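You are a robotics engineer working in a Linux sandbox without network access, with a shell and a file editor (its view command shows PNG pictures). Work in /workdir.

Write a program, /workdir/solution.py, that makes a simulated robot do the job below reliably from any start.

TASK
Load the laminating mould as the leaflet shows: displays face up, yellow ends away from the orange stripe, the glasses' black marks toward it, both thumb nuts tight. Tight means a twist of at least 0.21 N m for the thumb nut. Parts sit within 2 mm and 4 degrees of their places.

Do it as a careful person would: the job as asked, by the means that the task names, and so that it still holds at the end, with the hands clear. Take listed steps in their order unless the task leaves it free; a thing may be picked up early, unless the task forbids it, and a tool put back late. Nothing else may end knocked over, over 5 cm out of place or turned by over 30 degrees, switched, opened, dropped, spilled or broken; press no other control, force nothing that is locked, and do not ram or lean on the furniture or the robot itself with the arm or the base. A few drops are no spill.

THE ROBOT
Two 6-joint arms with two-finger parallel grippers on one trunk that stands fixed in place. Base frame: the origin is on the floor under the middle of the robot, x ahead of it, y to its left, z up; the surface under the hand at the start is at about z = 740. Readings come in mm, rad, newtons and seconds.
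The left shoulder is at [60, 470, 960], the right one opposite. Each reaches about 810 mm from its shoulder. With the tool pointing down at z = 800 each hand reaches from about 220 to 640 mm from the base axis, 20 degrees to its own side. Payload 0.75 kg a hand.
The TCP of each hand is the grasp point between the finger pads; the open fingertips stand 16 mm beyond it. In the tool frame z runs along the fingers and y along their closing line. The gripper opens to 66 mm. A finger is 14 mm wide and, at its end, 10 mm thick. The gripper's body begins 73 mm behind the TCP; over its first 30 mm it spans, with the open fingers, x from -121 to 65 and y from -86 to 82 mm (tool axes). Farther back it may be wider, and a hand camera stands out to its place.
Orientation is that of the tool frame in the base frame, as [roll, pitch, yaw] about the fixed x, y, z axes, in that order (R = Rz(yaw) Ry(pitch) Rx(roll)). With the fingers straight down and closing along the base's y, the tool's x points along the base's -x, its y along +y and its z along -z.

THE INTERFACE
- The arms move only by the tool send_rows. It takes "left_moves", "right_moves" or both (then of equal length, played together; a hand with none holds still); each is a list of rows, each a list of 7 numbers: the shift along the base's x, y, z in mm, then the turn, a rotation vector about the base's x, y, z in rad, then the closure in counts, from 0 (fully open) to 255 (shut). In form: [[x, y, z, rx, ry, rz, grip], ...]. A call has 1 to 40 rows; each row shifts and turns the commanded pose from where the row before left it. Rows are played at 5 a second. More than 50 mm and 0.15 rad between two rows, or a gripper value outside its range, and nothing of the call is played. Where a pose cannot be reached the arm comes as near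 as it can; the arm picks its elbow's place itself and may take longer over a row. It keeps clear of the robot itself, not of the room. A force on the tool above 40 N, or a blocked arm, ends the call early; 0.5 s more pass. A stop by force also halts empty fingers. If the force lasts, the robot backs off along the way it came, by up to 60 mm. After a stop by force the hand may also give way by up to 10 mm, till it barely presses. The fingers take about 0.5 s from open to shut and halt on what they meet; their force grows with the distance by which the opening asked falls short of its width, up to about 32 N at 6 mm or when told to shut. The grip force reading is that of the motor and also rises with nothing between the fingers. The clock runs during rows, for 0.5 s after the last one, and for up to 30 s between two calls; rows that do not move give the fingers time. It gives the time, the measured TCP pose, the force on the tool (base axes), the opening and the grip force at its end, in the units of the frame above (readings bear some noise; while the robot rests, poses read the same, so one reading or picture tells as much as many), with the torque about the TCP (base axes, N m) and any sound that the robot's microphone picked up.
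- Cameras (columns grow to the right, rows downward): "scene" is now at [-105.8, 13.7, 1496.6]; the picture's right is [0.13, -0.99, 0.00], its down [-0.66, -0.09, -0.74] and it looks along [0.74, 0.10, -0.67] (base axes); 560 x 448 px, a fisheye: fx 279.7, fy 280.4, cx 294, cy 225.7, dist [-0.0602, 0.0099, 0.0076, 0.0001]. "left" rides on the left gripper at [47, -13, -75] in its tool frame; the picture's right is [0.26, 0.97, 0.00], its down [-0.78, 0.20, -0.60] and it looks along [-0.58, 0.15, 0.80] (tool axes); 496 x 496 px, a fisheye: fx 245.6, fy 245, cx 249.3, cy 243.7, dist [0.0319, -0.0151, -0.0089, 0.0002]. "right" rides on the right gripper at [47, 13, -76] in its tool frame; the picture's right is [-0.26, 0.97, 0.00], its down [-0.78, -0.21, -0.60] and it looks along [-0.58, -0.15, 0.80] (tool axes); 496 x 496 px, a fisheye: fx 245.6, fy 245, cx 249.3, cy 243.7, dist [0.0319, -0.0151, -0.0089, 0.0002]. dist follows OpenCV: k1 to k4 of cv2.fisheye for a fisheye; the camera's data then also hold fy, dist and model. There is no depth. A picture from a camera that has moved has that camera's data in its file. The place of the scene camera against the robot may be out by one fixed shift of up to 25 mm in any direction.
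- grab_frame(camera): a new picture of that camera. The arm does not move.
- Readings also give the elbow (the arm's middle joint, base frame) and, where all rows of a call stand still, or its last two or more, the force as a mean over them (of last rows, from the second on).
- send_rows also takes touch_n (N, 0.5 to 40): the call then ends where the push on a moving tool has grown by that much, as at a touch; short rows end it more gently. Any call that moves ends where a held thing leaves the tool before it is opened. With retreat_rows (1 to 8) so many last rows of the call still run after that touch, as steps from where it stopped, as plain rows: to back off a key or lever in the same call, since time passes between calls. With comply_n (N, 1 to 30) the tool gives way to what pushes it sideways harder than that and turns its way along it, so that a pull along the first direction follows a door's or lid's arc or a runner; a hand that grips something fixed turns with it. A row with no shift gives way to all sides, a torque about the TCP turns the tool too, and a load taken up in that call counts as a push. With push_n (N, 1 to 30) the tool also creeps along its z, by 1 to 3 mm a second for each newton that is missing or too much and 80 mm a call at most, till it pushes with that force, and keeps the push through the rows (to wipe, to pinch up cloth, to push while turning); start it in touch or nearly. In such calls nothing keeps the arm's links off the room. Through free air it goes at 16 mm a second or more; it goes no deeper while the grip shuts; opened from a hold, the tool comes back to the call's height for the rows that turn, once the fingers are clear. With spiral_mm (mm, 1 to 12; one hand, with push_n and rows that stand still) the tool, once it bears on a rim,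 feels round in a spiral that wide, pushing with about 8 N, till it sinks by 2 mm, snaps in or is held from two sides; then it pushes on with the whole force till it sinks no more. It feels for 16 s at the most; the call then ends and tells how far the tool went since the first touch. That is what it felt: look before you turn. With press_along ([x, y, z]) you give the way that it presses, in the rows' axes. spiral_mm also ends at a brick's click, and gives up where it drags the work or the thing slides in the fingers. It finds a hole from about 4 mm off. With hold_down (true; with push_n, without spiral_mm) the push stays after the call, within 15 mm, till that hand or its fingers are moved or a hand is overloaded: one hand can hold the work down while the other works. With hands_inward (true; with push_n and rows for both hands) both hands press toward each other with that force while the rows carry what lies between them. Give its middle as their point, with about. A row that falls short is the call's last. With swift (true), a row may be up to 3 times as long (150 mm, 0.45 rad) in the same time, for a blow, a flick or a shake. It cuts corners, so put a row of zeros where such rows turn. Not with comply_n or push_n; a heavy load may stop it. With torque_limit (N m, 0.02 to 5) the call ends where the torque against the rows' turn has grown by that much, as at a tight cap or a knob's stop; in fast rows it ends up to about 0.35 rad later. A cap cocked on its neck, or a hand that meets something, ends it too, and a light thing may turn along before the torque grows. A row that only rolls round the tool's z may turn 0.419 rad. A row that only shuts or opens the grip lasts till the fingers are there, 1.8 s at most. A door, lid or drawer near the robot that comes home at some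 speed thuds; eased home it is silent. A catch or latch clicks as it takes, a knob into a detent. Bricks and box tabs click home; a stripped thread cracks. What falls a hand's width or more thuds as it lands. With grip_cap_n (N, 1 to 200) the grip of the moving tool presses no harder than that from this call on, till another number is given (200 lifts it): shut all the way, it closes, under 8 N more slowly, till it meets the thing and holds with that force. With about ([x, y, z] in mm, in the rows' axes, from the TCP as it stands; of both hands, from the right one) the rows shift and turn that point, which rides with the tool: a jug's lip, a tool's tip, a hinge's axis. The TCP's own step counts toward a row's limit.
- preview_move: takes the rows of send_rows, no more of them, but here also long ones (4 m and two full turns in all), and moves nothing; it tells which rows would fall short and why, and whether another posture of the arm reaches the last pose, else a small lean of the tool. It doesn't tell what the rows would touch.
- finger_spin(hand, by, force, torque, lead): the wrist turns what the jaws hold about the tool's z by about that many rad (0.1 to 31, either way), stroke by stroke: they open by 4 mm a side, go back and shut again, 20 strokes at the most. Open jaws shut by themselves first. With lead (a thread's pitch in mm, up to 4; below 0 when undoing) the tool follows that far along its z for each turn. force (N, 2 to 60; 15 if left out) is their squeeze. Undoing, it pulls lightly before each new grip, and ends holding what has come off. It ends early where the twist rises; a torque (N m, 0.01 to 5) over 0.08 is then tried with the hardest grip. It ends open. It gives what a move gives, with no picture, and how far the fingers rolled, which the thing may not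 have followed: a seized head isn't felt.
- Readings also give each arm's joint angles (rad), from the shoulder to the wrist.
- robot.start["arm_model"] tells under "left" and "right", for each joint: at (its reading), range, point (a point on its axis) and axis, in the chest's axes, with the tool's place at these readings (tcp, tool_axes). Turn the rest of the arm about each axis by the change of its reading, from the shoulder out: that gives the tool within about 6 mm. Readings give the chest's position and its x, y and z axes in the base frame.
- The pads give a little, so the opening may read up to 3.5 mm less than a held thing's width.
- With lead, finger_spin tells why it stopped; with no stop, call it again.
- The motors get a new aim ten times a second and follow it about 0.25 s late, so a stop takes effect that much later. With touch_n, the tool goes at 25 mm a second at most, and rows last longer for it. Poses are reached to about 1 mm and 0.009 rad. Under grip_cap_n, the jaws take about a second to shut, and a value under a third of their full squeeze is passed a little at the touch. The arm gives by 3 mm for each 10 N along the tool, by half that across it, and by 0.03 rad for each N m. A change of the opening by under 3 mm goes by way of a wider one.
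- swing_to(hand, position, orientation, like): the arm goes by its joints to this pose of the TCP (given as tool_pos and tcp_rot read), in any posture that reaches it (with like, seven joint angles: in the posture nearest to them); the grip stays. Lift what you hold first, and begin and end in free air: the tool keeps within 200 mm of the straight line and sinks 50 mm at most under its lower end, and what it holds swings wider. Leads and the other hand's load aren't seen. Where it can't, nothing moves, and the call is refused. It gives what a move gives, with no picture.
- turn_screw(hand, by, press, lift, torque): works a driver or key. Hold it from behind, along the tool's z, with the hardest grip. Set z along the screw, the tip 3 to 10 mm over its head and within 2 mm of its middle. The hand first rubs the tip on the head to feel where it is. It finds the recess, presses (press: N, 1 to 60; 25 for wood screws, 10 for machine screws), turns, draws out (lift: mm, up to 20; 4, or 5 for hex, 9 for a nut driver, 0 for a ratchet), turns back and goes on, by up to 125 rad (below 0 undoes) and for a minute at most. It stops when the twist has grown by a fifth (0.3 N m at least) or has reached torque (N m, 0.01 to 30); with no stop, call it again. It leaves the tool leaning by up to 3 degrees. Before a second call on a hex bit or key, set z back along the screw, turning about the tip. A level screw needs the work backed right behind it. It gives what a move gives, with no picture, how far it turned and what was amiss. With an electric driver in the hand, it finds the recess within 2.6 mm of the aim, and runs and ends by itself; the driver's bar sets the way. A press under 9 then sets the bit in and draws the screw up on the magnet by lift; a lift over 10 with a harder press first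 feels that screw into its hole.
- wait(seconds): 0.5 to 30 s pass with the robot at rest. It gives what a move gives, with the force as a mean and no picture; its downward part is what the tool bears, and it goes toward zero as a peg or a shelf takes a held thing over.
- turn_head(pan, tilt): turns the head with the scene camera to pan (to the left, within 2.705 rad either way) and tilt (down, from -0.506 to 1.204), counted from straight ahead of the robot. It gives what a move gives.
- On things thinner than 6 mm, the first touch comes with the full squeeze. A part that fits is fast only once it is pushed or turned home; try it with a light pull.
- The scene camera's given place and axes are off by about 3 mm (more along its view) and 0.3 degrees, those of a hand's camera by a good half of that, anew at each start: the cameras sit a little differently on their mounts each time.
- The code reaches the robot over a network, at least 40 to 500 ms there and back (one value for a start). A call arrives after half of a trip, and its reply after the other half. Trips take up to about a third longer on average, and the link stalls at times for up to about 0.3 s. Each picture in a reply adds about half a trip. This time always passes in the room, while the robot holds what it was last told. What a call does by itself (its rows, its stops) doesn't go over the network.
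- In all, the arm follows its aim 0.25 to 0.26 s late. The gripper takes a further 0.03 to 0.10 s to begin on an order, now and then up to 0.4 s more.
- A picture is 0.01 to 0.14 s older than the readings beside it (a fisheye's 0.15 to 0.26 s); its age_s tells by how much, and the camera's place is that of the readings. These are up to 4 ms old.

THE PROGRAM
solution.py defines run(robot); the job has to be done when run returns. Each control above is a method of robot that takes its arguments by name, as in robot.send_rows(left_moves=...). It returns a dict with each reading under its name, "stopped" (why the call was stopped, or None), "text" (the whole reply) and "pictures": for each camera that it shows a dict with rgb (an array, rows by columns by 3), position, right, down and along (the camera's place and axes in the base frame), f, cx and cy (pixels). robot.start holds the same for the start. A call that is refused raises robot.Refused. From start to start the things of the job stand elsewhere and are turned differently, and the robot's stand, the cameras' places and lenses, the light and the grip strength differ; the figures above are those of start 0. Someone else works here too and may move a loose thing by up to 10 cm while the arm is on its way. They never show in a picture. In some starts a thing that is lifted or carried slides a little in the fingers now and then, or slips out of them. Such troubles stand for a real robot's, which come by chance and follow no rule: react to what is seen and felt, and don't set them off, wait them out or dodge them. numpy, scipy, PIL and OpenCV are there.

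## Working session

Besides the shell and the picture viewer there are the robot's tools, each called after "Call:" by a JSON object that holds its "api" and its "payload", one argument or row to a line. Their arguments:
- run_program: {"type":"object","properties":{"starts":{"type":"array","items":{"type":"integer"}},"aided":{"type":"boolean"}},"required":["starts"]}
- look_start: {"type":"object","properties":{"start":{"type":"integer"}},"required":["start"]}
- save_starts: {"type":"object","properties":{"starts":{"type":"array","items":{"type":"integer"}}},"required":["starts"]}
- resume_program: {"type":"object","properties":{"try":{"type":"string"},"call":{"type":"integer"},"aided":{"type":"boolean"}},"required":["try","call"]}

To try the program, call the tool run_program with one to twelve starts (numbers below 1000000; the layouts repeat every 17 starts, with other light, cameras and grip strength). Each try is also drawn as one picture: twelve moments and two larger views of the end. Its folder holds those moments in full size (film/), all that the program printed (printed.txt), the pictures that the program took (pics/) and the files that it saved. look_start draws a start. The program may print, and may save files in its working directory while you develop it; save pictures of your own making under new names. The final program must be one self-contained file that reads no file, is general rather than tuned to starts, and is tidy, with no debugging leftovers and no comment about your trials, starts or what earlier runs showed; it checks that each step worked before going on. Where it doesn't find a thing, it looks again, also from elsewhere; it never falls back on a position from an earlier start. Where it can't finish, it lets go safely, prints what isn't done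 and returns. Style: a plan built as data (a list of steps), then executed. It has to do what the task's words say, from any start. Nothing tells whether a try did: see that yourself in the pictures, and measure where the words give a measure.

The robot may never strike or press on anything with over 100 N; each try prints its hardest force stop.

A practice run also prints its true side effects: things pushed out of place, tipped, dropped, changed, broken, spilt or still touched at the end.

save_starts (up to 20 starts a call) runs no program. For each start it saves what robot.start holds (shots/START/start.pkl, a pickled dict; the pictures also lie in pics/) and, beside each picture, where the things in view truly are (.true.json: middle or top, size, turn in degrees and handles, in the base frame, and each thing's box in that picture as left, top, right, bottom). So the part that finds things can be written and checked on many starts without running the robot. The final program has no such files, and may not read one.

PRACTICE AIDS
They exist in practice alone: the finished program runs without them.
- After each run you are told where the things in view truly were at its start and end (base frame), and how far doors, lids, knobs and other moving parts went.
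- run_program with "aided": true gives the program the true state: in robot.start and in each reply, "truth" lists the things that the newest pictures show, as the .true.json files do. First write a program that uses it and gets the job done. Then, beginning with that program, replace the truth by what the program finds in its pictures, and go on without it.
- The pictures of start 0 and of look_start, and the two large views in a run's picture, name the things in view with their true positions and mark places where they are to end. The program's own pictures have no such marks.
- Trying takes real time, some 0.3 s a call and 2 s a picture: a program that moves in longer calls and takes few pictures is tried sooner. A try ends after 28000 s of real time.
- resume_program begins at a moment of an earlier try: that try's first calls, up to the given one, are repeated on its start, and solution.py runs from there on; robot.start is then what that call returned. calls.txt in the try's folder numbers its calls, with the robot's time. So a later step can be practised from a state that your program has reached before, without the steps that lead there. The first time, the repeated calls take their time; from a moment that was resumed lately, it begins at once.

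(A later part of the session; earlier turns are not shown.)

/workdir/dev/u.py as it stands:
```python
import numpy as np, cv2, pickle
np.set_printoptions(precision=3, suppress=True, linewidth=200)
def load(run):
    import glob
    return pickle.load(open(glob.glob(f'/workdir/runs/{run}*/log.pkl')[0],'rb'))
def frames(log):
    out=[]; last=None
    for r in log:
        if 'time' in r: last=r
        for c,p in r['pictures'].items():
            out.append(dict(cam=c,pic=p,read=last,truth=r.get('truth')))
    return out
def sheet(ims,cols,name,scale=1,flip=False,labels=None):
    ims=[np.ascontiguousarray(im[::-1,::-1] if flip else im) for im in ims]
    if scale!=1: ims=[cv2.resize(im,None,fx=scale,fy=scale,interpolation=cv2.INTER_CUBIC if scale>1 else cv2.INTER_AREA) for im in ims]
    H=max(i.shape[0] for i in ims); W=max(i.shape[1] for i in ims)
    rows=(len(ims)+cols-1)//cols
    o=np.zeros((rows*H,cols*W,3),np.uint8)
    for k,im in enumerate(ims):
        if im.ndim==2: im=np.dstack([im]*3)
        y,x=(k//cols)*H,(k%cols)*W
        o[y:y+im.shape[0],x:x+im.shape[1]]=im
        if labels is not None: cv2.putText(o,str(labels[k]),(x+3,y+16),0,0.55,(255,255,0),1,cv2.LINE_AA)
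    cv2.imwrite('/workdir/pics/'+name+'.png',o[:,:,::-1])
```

View /workdir/start0/pics/000_scene.png

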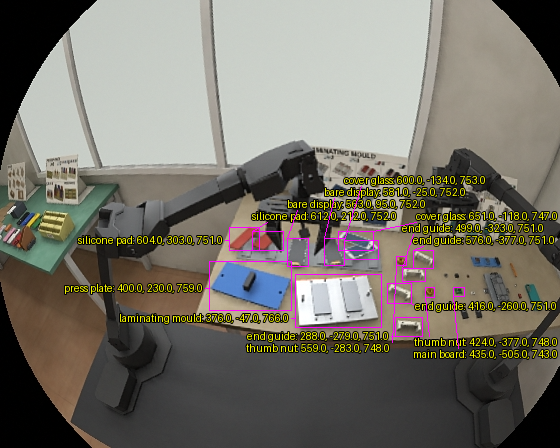

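View /workdir/pics/lay0.png

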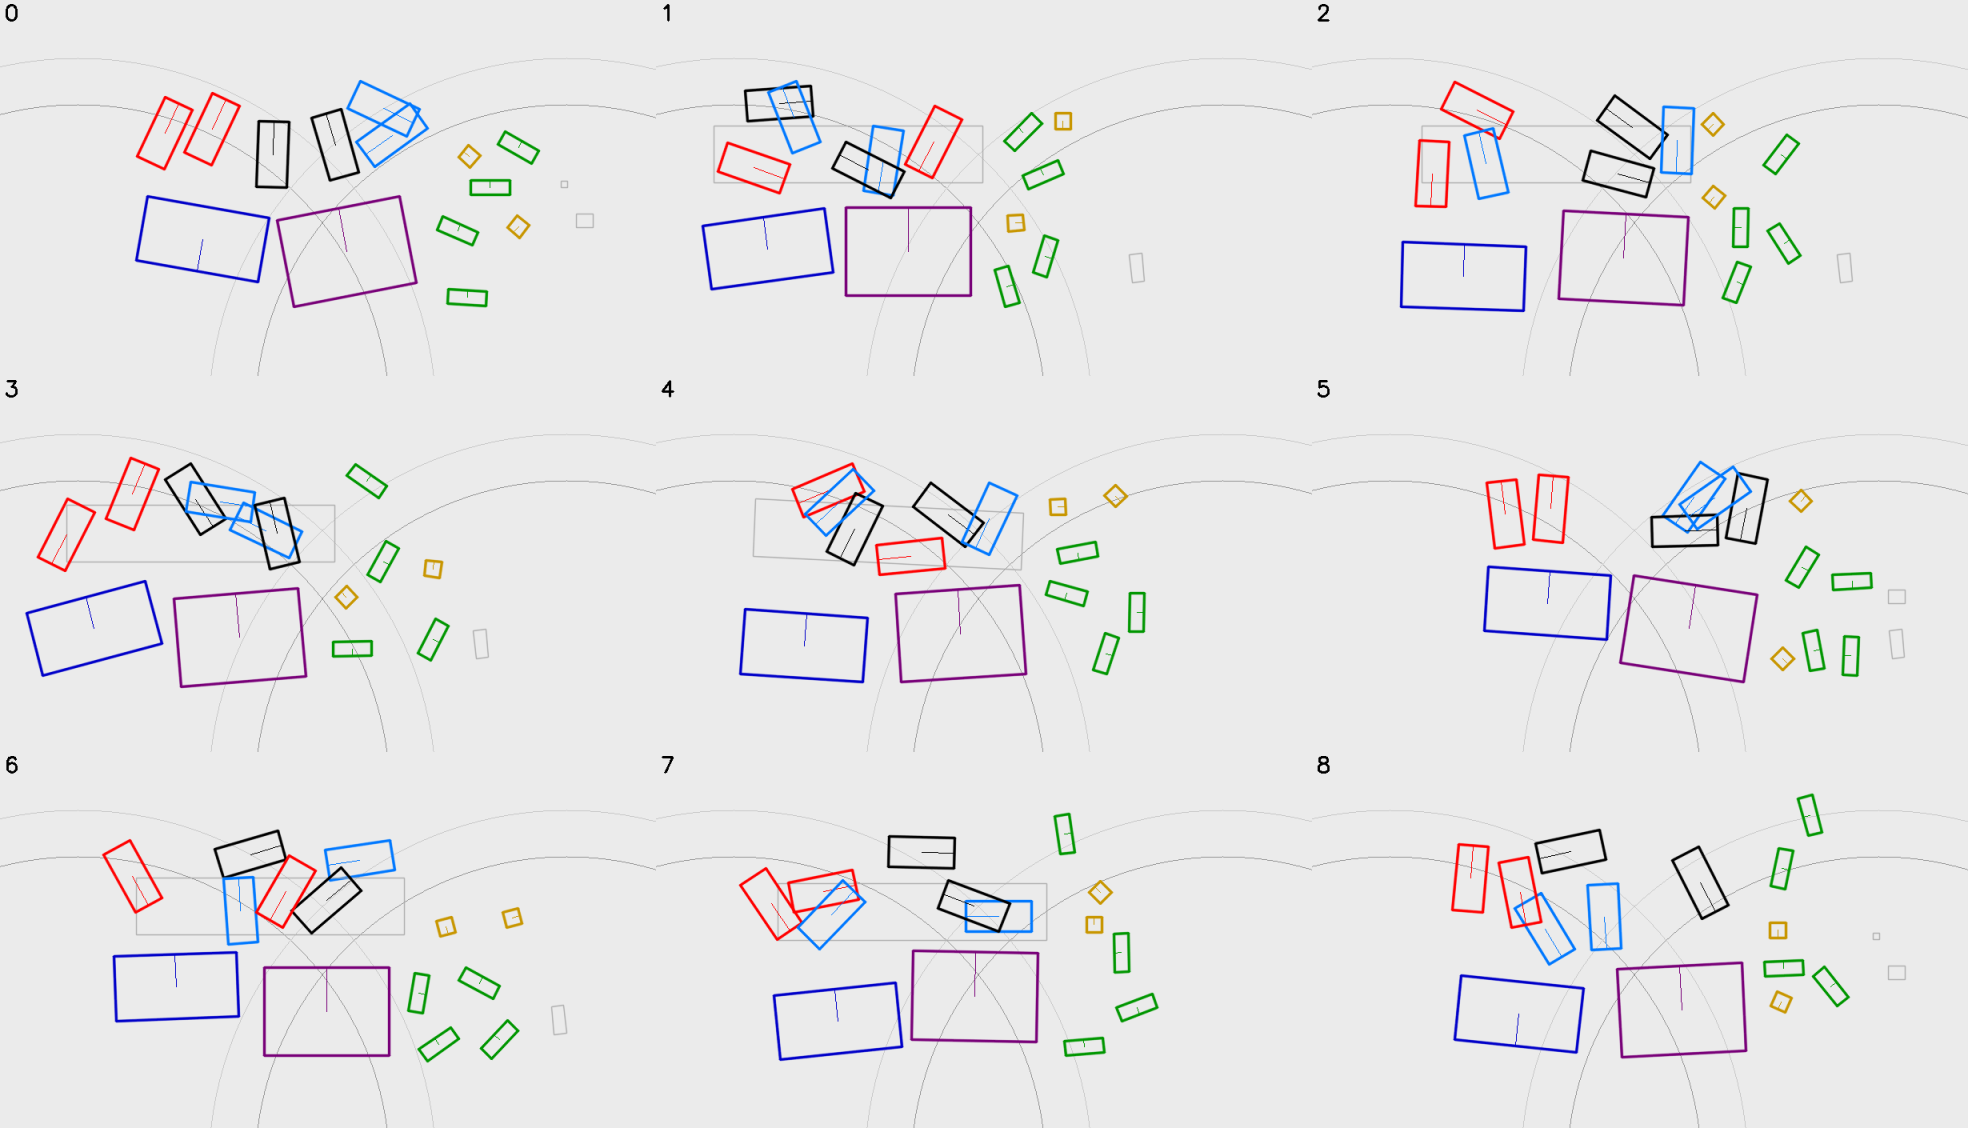

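View /workdir/pics/lay1.png

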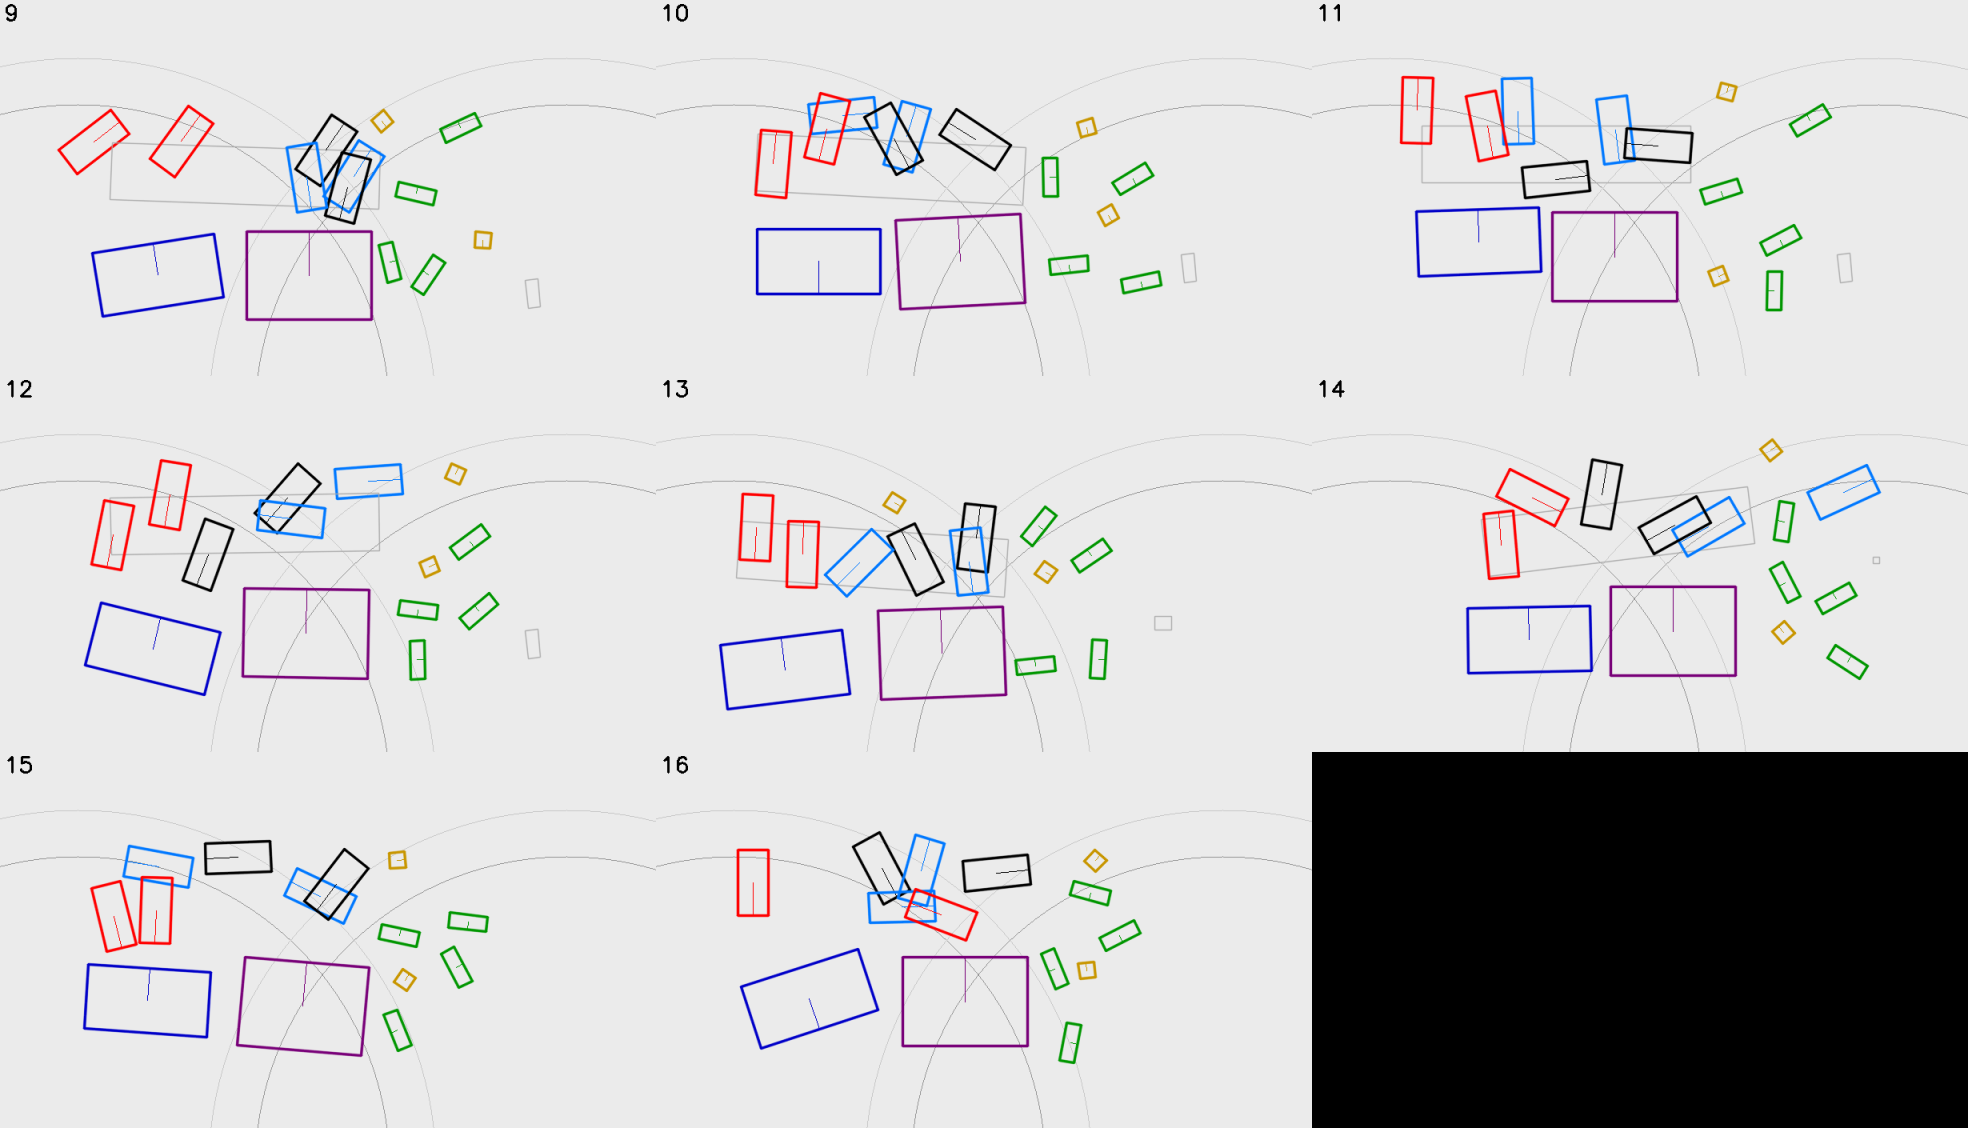

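Call:
{"api": "run_program", "payload": {
  "starts": [0,6,9,15],
  "aided": true
}}

```text
start 0: the program ran to its end; ended at 159 s after 63 calls; force stops 0; side effects: none; picture: runs/011_start0/film.png
truly, at the start (base frame, mm): laminating mould middle [376.0, -47.0, 766.0], turned -79.0 degrees; end guide middle [288.0, -279.0, 751.0], turned -94.0 degrees; end guide middle [416.0, -260.0, 751.0], turned -114.0 degrees; end guide middle [576.0, -377.0, 751.0], turned -120.0 degrees; end guide middle [499.0, -323.0, 751.0], turned -90.0 degrees; silicone pad middle [604.0, 303.0, 751.0], turned -115.0 degrees; silicone pad middle [612.0, 212.0, 752.0], turned -115.0 degrees; bare display middle [563.0, 95.0, 752.0], turned -92.0 degrees; bare display middle [581.0, -25.0, 752.0], turned -74.0 degrees; cover glass middle [651.0, -118.0, 747.0], turned 155.0 degrees; cover glass middle [600.0, -134.0, 753.0], turned 36.0 degrees; press plate middle [400.0, 230.0, 759.0], turned 80.0 degrees; thumb nut middle [424.0, -377.0, 748.0], turned 51.0 degrees; thumb nut middle [559.0, -283.0, 748.0], turned -41.0 degrees; zoom camera middle [505.0, -465.0, 744.0], turned -90.0 degrees; main board middle [435.0, -505.0, 743.0], turned -90.0 degrees
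truly, at the end (base frame, mm): laminating mould middle [376.0, -47.0, 766.0], turned -79.0 degrees; end guide middle [288.0, -279.0, 751.0], turned -94.0 degrees; end guide middle [416.0, -260.0, 751.0], turned -114.0 degrees; end guide middle [576.0, -377.0, 751.0], turned -120.0 degrees; end guide middle [499.0, -323.0, 751.0], turned -90.0 degrees; silicone pad middle [604.0, 303.0, 751.0], turned -115.0 degrees; silicone pad middle [612.0, 212.0, 752.0], turned -115.0 degrees; bare display middle [563.0, 95.0, 752.0], turned -92.0 degrees; bare display middle [581.0, -25.0, 752.0], turned -74.0 degrees; cover glass middle [651.0, -118.0, 747.0], turned 155.0 degrees; cover glass middle [600.0, -134.0, 753.0], turned 36.0 degrees; press plate middle [400.0, 230.0, 759.0], turned 80.0 degrees; thumb nut middle [424.0, -377.0, 748.0], turned 51.0 degrees; thumb nut middle [559.0, -283.0, 748.0], turned -41.0 degrees; sheet rest middle [563.0, 50.0, 745.0], turned -90.0 degrees; battery cell middle [345.0, -570.0, 743.0], turned -90.0 degrees

start 6: the program ran to its end; ended at 173 s after 65 calls; force stops 0; side effects: none; picture: runs/011_start6/film.png
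truly, at the start (base frame, mm): laminating mould middle [361.0, -8.0, 766.0], turned -90.0 degrees; end guide middle [298.0, -224.0, 751.0], turned -55.0 degrees; end guide middle [396.0, -185.0, 751.0], turned 171.0 degrees; end guide middle [415.0, -302.0, 751.0], turned -118.0 degrees; end guide middle [307.0, -341.0, 751.0], turned -43.0 degrees; silicone pad middle [621.0, 365.0, 750.0], turned 119.0 degrees; silicone pad middle [591.0, 70.0, 753.0], turned 60.0 degrees; bare display middle [663.0, 138.0, 741.0], turned -164.0 degrees; bare display middle [574.0, -8.0, 752.0], turned -139.0 degrees; cover glass middle [555.0, 157.0, 752.0], turned -86.0 degrees; cover glass middle [652.0, -72.0, 743.0], turned 9.0 degrees; press plate middle [409.0, 281.0, 759.0], turned -88.0 degrees; thumb nut middle [541.0, -365.0, 748.0], turned -166.0 degrees; thumb nut middle [524.0, -238.0, 748.0], turned 104.0 degrees; sheet rest middle [563.0, 100.0, 745.0], turned -90.0 degrees; battery cell middle [345.0, -455.0, 743.0], turned -84.0 degrees
truly, at the end (base frame, mm): laminating mould middle [361.0, -8.0, 766.0], turned -90.0 degrees; end guide middle [298.0, -224.0, 751.0], turned -55.0 degrees; end guide middle [396.0, -185.0, 751.0], turned 171.0 degrees; end guide middle [415.0, -302.0, 751.0], turned -118.0 degrees; end guide middle [307.0, -341.0, 751.0], turned -43.0 degrees; silicone pad middle [621.0, 365.0, 750.0], turned 119.0 degrees; silicone pad middle [591.0, 70.0, 753.0], turned 60.0 degrees; bare display middle [663.0, 138.0, 741.0], turned -164.0 degrees; bare display middle [574.0, -8.0, 752.0], turned -139.0 degrees; cover glass middle [555.0, 157.0, 752.0], turned -86.0 degrees; cover glass middle [652.0, -72.0, 743.0], turned 9.0 degrees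; press plate middle [409.0, 281.0, 759.0], turned -88.0 degrees; thumb nut middle [541.0, -365.0, 748.0], turned -166.0 degrees; thumb nut middle [524.0, -238.0, 748.0], turned 104.0 degrees; battery cell middle [345.0, -520.0, 743.0], turned -90.0 degrees; battery cell middle [345.0, -455.0, 743.0], turned -84.0 degrees

start 9: the program ran to its end; ended at 167 s after 61 calls; force stops 0; side effects: none; picture: runs/011_start9/film.png
truly, at the start (base frame, mm): laminating mould middle [330.0, 25.0, 766.0], turned -90.0 degrees; end guide middle [356.0, -130.0, 751.0], turned -167.0 degrees; end guide middle [614.0, -266.0, 751.0], turned -65.0 degrees; end guide middle [332.0, -204.0, 751.0], turned -34.0 degrees; end guide middle [488.0, -180.0, 751.0], turned -103.0 degrees; silicone pad middle [587.0, 439.0, 744.0], turned -142.0 degrees; silicone pad middle [588.0, 271.0, 751.0], turned -126.0 degrees; bare display middle [499.0, -49.0, 754.0], turned 75.0 degrees; bare display middle [571.0, -7.0, 752.0], turned -124.0 degrees; cover glass middle [521.0, -61.0, 752.0], turned -122.0 degrees; cover glass middle [519.0, 30.0, 754.0], turned 99.0 degrees; press plate middle [331.0, 316.0, 759.0], turned -81.0 degrees; thumb nut middle [627.0, -115.0, 748.0], turned 129.0 degrees; thumb nut middle [398.0, -309.0, 748.0], turned 85.0 degrees; sheet rest middle [522.0, 148.0, 745.0], turned -92.0 degrees; battery cell middle [295.0, -405.0, 743.0], turned -84.0 degrees
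truly, at the end (base frame, mm): laminating mould middle [330.0, 25.0, 766.0], turned -90.0 degrees; end guide middle [356.0, -130.0, 751.0], turned -167.0 degrees; end guide middle [614.0, -266.0, 751.0], turned -65.0 degrees; end guide middle [332.0, -204.0, 751.0], turned -34.0 degrees; end guide middle [488.0, -180.0, 751.0], turned -103.0 degrees; silicone pad middle [587.0, 439.0, 744.0], turned -142.0 degrees; silicone pad middle [588.0, 271.0, 751.0], turned -126.0 degrees; bare display middle [499.0, -49.0, 754.0], turned 75.0 degrees; bare display middle [571.0, -7.0, 752.0], turned -124.0 degrees; cover glass middle [521.0, -61.0, 752.0], turned -122.0 degrees; cover glass middle [519.0, 30.0, 754.0], turned 99.0 degrees; press plate middle [331.0, 316.0, 759.0], turned -81.0 degrees; thumb nut middle [627.0, -115.0, 748.0], turned 129.0 degrees; thumb nut middle [398.0, -309.0, 748.0], turned 85.0 degrees; sheet rest middle [522.0, 148.0, 745.0], turned -92.0 degrees; battery cell middle [295.0, -470.0, 743.0], turned -90.0 degrees

start 15: the program ran to its end; ended at 174 s after 63 calls; force stops 0; side effects: none; picture: runs/011_start15/film.png
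truly, at the start (base frame, mm): laminating mould middle [371.0, 37.0, 766.0], turned -95.0 degrees; end guide middle [446.0, -258.0, 751.0], turned -152.0 degrees; end guide middle [325.0, -144.0, 751.0], turned 22.0 degrees; end guide middle [533.0, -280.0, 751.0], turned 84.0 degrees; end guide middle [507.0, -148.0, 751.0], turned -102.0 degrees; silicone pad middle [544.0, 401.0, 753.0], turned 104.0 degrees; silicone pad middle [555.0, 320.0, 755.0], turned 88.0 degrees; bare display middle [605.0, -27.0, 753.0], turned 52.0 degrees; bare display middle [657.0, 162.0, 747.0], turned 2.0 degrees; cover glass middle [639.0, 315.0, 750.0], turned -10.0 degrees; cover glass middle [583.0, 4.0, 752.0], turned -25.0 degrees; press plate middle [382.0, 336.0, 759.0], turned -94.0 degrees; thumb nut middle [421.0, -159.0, 748.0], turned -125.0 degrees; thumb nut middle [652.0, -144.0, 748.0], turned -175.0 degrees
truly, at the end (base frame, mm): laminating mould middle [371.0, 37.0, 766.0], turned -95.0 degrees; end guide middle [446.0, -258.0, 751.0], turned -152.0 degrees; end guide middle [325.0, -144.0, 751.0], turned 22.0 degrees; end guide middle [533.0, -280.0, 751.0], turned 84.0 degrees; end guide middle [507.0, -148.0, 751.0], turned -102.0 degrees; silicone pad middle [544.0, 401.0, 753.0], turned 104.0 degrees; silicone pad middle [555.0, 320.0, 755.0], turned 88.0 degrees; bare display middle [605.0, -27.0, 753.0], turned 52.0 degrees; bare display middle [657.0, 162.0, 747.0], turned 2.0 degrees; cover glass middle [639.0, 315.0, 750.0], turned -10.0 degrees; cover glass middle [583.0, 4.0, 752.0], turned -25.0 degrees; press plate middle [382.0, 336.0, 759.0], turned -94.0 degrees; thumb nut middle [421.0, -159.0, 748.0], turned -125.0 degrees; thumb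 nut middle [652.0, -144.0, 748.0], turned -175.0 degrees; sheet rest middle [585.0, 176.0, 745.0], turned -90.0 degrees; mould leaflet middle [818.0, 58.0, 873.0], turned -87.0 degrees
```

```bash
cd /workdir && for s in 0 6 9 15; do echo == $s; grep -v "  fit" runs/011_start$s/notes.txt; grep -c BAD runs/011_start$s/notes.txt; done; cat runs/011_start6/notes.txt | cut -c1-140; cat dev/ba.py | head -40; cat dev/sv.py
```

```text
== 0
[5] mould [384.27 -47.63 740.  ] -78.64 board (array([ 750., -712.]), np.float64(-91.3))
[26] mould [370.45 -49.78 740.  ] -79.27 board (array([ 733., -718.]), np.float64(-91.8)) [-10.96  -0.4  -20.68   0.01   0.     0.01]
[63] 18
1
== 6
[5] mould [357.47 -16.63 740.  ] -89.29 board (array([ 733., -672.]), np.float64(-91.8))
[27] mould [358.54  -7.08 740.  ] -89.56 board (array([ 736., -665.]), np.float64(-92.2)) [  2.04   9.31 -19.75   0.01   0.     0.  ]
[65] 18
1
== 9
[5] mould [324.27  33.99 740.  ] -89.82 board (array([ 683., -601.]), np.float64(-91.6))
[26] mould [322.8   28.32 739.99] -89.75 board (array([ 678., -604.]), np.float64(-91.2)) [ -1.8   -5.34 -16.91   0.01  -0.    -0.  ]
[61] 17
1
== 15
[5] mould [373.01  33.85 740.  ] -94.71 board (array([ 741., -614.]), np.float64(-92.1))
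[26] mould [371.02  37.95 740.  ] -94.40 board (array([ 745., -610.]), np.float64(-92.1)) [ -1.05   3.96 -17.95   0.01   0.    -0.01]
[63] 18
1
[5]   fit mould share 0.63 sup 504 cost 5.16 [-0.17 -9.23 17.67 -0.54 -0.04 -0.06] 
[5] mould [357.47 -16.63 740.  ] -89.29 board (array([ 733., -672.]), np.float64(-91.8))
[7]   fit mould share 0.63 sup 1252 cost 9.17 [-1.79 -9.76  5.75 -3.69 -2.98 -0.76] 
[9]   fit mould share 0.70 sup 1630 cost 1.59 [-1.53 -0.67 -0.13 -0.38  0.16 -0.05] 
[11]   fit mould share 0.67 sup 1571 cost 1.11 [ 0.38  0.9  -0.07  0.01 -0.03 -0.13] 
[13]   fit mould share 0.68 sup 1440 cost 1.60 [ 0.03  1.29  0.54  0.15 -0.09 -0.07] 
[15]   fit mould share 0.69 sup 1660 cost 1.48 [-0.72 -1.26 -0.44 -0.09  0.19  0.  ] 
[18]   fit mould share 0.61 sup 1079 cost 2.62 [-0.63 -9.1   5.26 -1.74  1.31 -2.03] 
[21]   fit mould share 0.68 sup 1819 cost 5.55 [ 0.78  1.59 -1.97 -0.16  0.27 -0.  ] 
[23]   fit mould share 0.58 sup 1326 cost 7.46 [ 1.23 -1.83 -1.27  0.24  0.24  0.05] 
[25]   fit mould share 0.68 sup 1612 cost 1.59 [ 0.43  1.29  0.31  0.09 -0.09  0.04] 
[27]   fit mould share 0.61 sup 1370 cost 5.15 [-1.63 -0.6   0.7   0.31  0.22  0.08] 
[27] mould [358.54  -7.08 740.  ] -89.56 board (array([ 736., -665.]), np.float64(-92.2)) [  2.04   9.31 -19.75   0.01   0.     0.  ]
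[31]   fit mould share 0.62 sup 975 cost 5.76 [-0.7   1.04  1.17  0.12 -0.22  0.11] 
[33]   fit mould share 0.60 sup 700 cost 5.92 [0.12 3.01 2.55 0.03 0.09 0.09] 
[35]   fit mould share 0.55 sup 625 cost 4.75 [0.39 1.26 2.64 0.03 0.14 0.2 ] 
[37]   fit mould share 0.62 sup 255 cost 3.68 [ 3.23 -0.13 -0.51 -0.07 -0.06  0.03] 
[41]   fit mould share 0.63 sup 531 cost 4.47 [ 1.75  0.84 -1.38 -0.06 -0.16 -0.03] 
[43]   fit mould share 0.61 sup 1053 cost 1.06 [ 0.49 -0.71  0.19  0.07 -0.08 -0.04] 
[45]   fit mould share 0.61 sup 535 cost 2.96 [ 1.23  1.65  1.32 -0.08  0.07 -0.06] 
[48]   fit mould share 0.72 sup 288 cost 15.80 [-3.7   3.63  3.19  0.19 -0.26  0.05] 
[50]   fit mould share 0.79 sup 1181 cost 1.12 [-0.45  0.02  0.34  0.16  0.1  -0.02] 
[52]   fit mould share 0.71 sup 616 cost 12.53 [-1.25  3.62  0.82 -0.04 -0.48  0.01] 
[54]   fit mould share 0.71 sup 717 cost 8.39 [-1.73  2.93  1.41  0.02 -0.4  -0.05] 
[56]   fit mould share 0.77 sup 479 cost 16.10 [-2.98  3.67  3.6   0.07 -0.34  0.07] 
[58]   fit mould share 0.70 sup 660 cost 6.50 [ 1.24  0.79  3.25 -0.02 -0.33 -0.16] 
[60]   fit mould share 0.72 sup 658 cost 5.74 [-1.87  0.56  1.44 -0.02 -0.27  0.02] 
[63]   fit mould share 0.72 sup 515 cost 9.54 [-4.37  3.03  2.44 -0.   -0.21 -0.02] 
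[65]   fit mould share 0.57 sup 28 cost 5.11 [-0.34  2.92  0.33  0.12 -0.07 -0.05] BAD
[65] 18
from u import *
from lib import *
def darkmask(v):
    d=(cv2.GaussianBlur(v.rgb,(0,0),1.5).max(2)<105).astype(np.uint8)
    d=cv2.morphologyEx(d,cv2.MORPH_OPEN,np.ones((7,7),np.uint8))
    n,lab=cv2.connectedComponents(d); keep=np.isin(lab,[lab[490,250],lab[2,2],lab[2,-2],lab[-2,2],lab[300,10],lab[350,485]])&(d>0)
    v.clear[cv2.dilate(keep.astype(np.uint8),np.ones((9,9),np.uint8))>0]=0
def match(v,S,T,R,occ=(),minresp=3):
    """T: object in camera"""
    eye=inv(T)[:3,3]; i=S.visible(eye)
    for O,TO in occ:
        i=i[~O.hides(inv(TO)[:3,3],apply(inv(TO)@T,S.points[i]),0)]
    P=apply(T,S.points[i]); u=v.project(P); t=v.project(P+0.1*S.along[i]@T[:3,:3].T)-u
    ok=v.shows(u)&(norm(t)>0.03); i,u,t=i[ok],u[ok],unit(t[ok])
    if len(i)<3: return i,u,u,np.zeros(len(i))
    n=np.c_[-t[:,1],t[:,0]]
    s=np.arange(-R-0.5,R+0.51,0.25)
    prof=sum(v.sample(u[:,None]+s[None,:,None]*n[:,None]+k*t[:,None]) for k in (-1,0,1))/3
    g=norm(prof[:,4:]-prof[:,:-4])/1.73; s=s[2:-2]
    pk=np.zeros_like(g,bool); pk[:,1:-1]=(g[:,1:-1]>=g[:,:-2])&(g[:,1:-1]>g[:,2:])
    sc=np.where(pk,g*np.exp(-0.5*(s/(0.7*R))**2),0); k=np.clip(sc.argmax(1),1,len(s)-2); r=np.arange(len(i))
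    a,b,c=g[r,k-1],g[r,k],g[r,k+1]
    off=s[k]+0.25*np.clip(0.5*(a-c)/np.minimum(a-2*b+c,-1e-6),-1,1)
    w=np.where((sc.max(1)>0)&(b>minresp),b/(b+10),0)
    return i,u+off[:,None]*n,n,w
def bundle(views,Ts,make,par,free,radii,step=2.0,occ=None,fixT=False,priorT=None,verbose=True):
    """make(par)->(solids,marks)"""
    par=dict(par); Ts=[T.copy() for T in Ts]
    for R in radii:
        S=Shape(*make(par),step=step)
        M=[match(v,S,T,R,occ(k,T) if occ else ()) for k,(v,T) in enumerate(zip(views,Ts))]
        for it in range(3):
            S0=Shape(*make(par),counts=S.counts); dS=[]
            for f in free:
                p=dict(par); p[f]+=0.02; dS.append((Shape(*make(p),counts=S.counts).points-S0.points)/0.02)
            nf=len(free); N=nf+6*len(views); H=np.eye(N)*1e-6; H[:nf,:nf]+=np.eye(nf)*0.5; b=np.zeros(N); rs=[]
            for k,(v,T,(i,tg,n,w)) in enumerate(zip(views,Ts,M)):
                if len(i)<3: rs.append(0); continue
                P=S0.points[i]; u=v.project(apply(T,P)); r=((tg-u)*n).sum(1)
                G=np.stack([((v.project(apply(T,P+0.01*e))-u)*n).sum(1)/0.01 for e in np.eye(3)],1)
from ba import *
def views(run):
    L=pickle.load(open(f'/workdir/runs/{run}/log.pkl','rb')); out=[]
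    for name,kw,r in L:
        if name=='grab_frame':
            v=View(r['pictures'][kw['camera']]); v.cam=kw['camera']; v.truth=r.get('truth')
            if 'cam' in r: v.T=r['cam']; mask_gripper(v,r['eye'],r['gap']); out.append(v)
            elif v.cam=='scene': out.append(v)
    return out
def top(v,z=751,res=1.0,box=(250,800,-500,600)):
    X,Y=np.meshgrid(np.arange(box[1],box[0],-res),np.arange(box[3],box[2],-res),indexing='ij')
    u=v.project(apply(inv(v.T),np.dstack([X,Y,X*0+z]))); im=cv2.remap(v.rgb,u.astype(np.float32),None,cv2.INTER_CUBIC); im[~v.shows(u)]//=4
    return im
```

```bash
cd /workdir/dev && cat > t20.py <<'E'
from ba import *
ims=[]
for s in (0,6,9,15):
    L=pickle.load(open(f'../runs/011_start{s}/log.pkl','rb'))
    ims.append([r for n,kw,r in L if n=='grab_frame'][0]['pictures']['scene']['rgb'][60:380])
sheet(ims,2,'a',scale=1.6)
E
python t20.py
```

```text
(no output)
```

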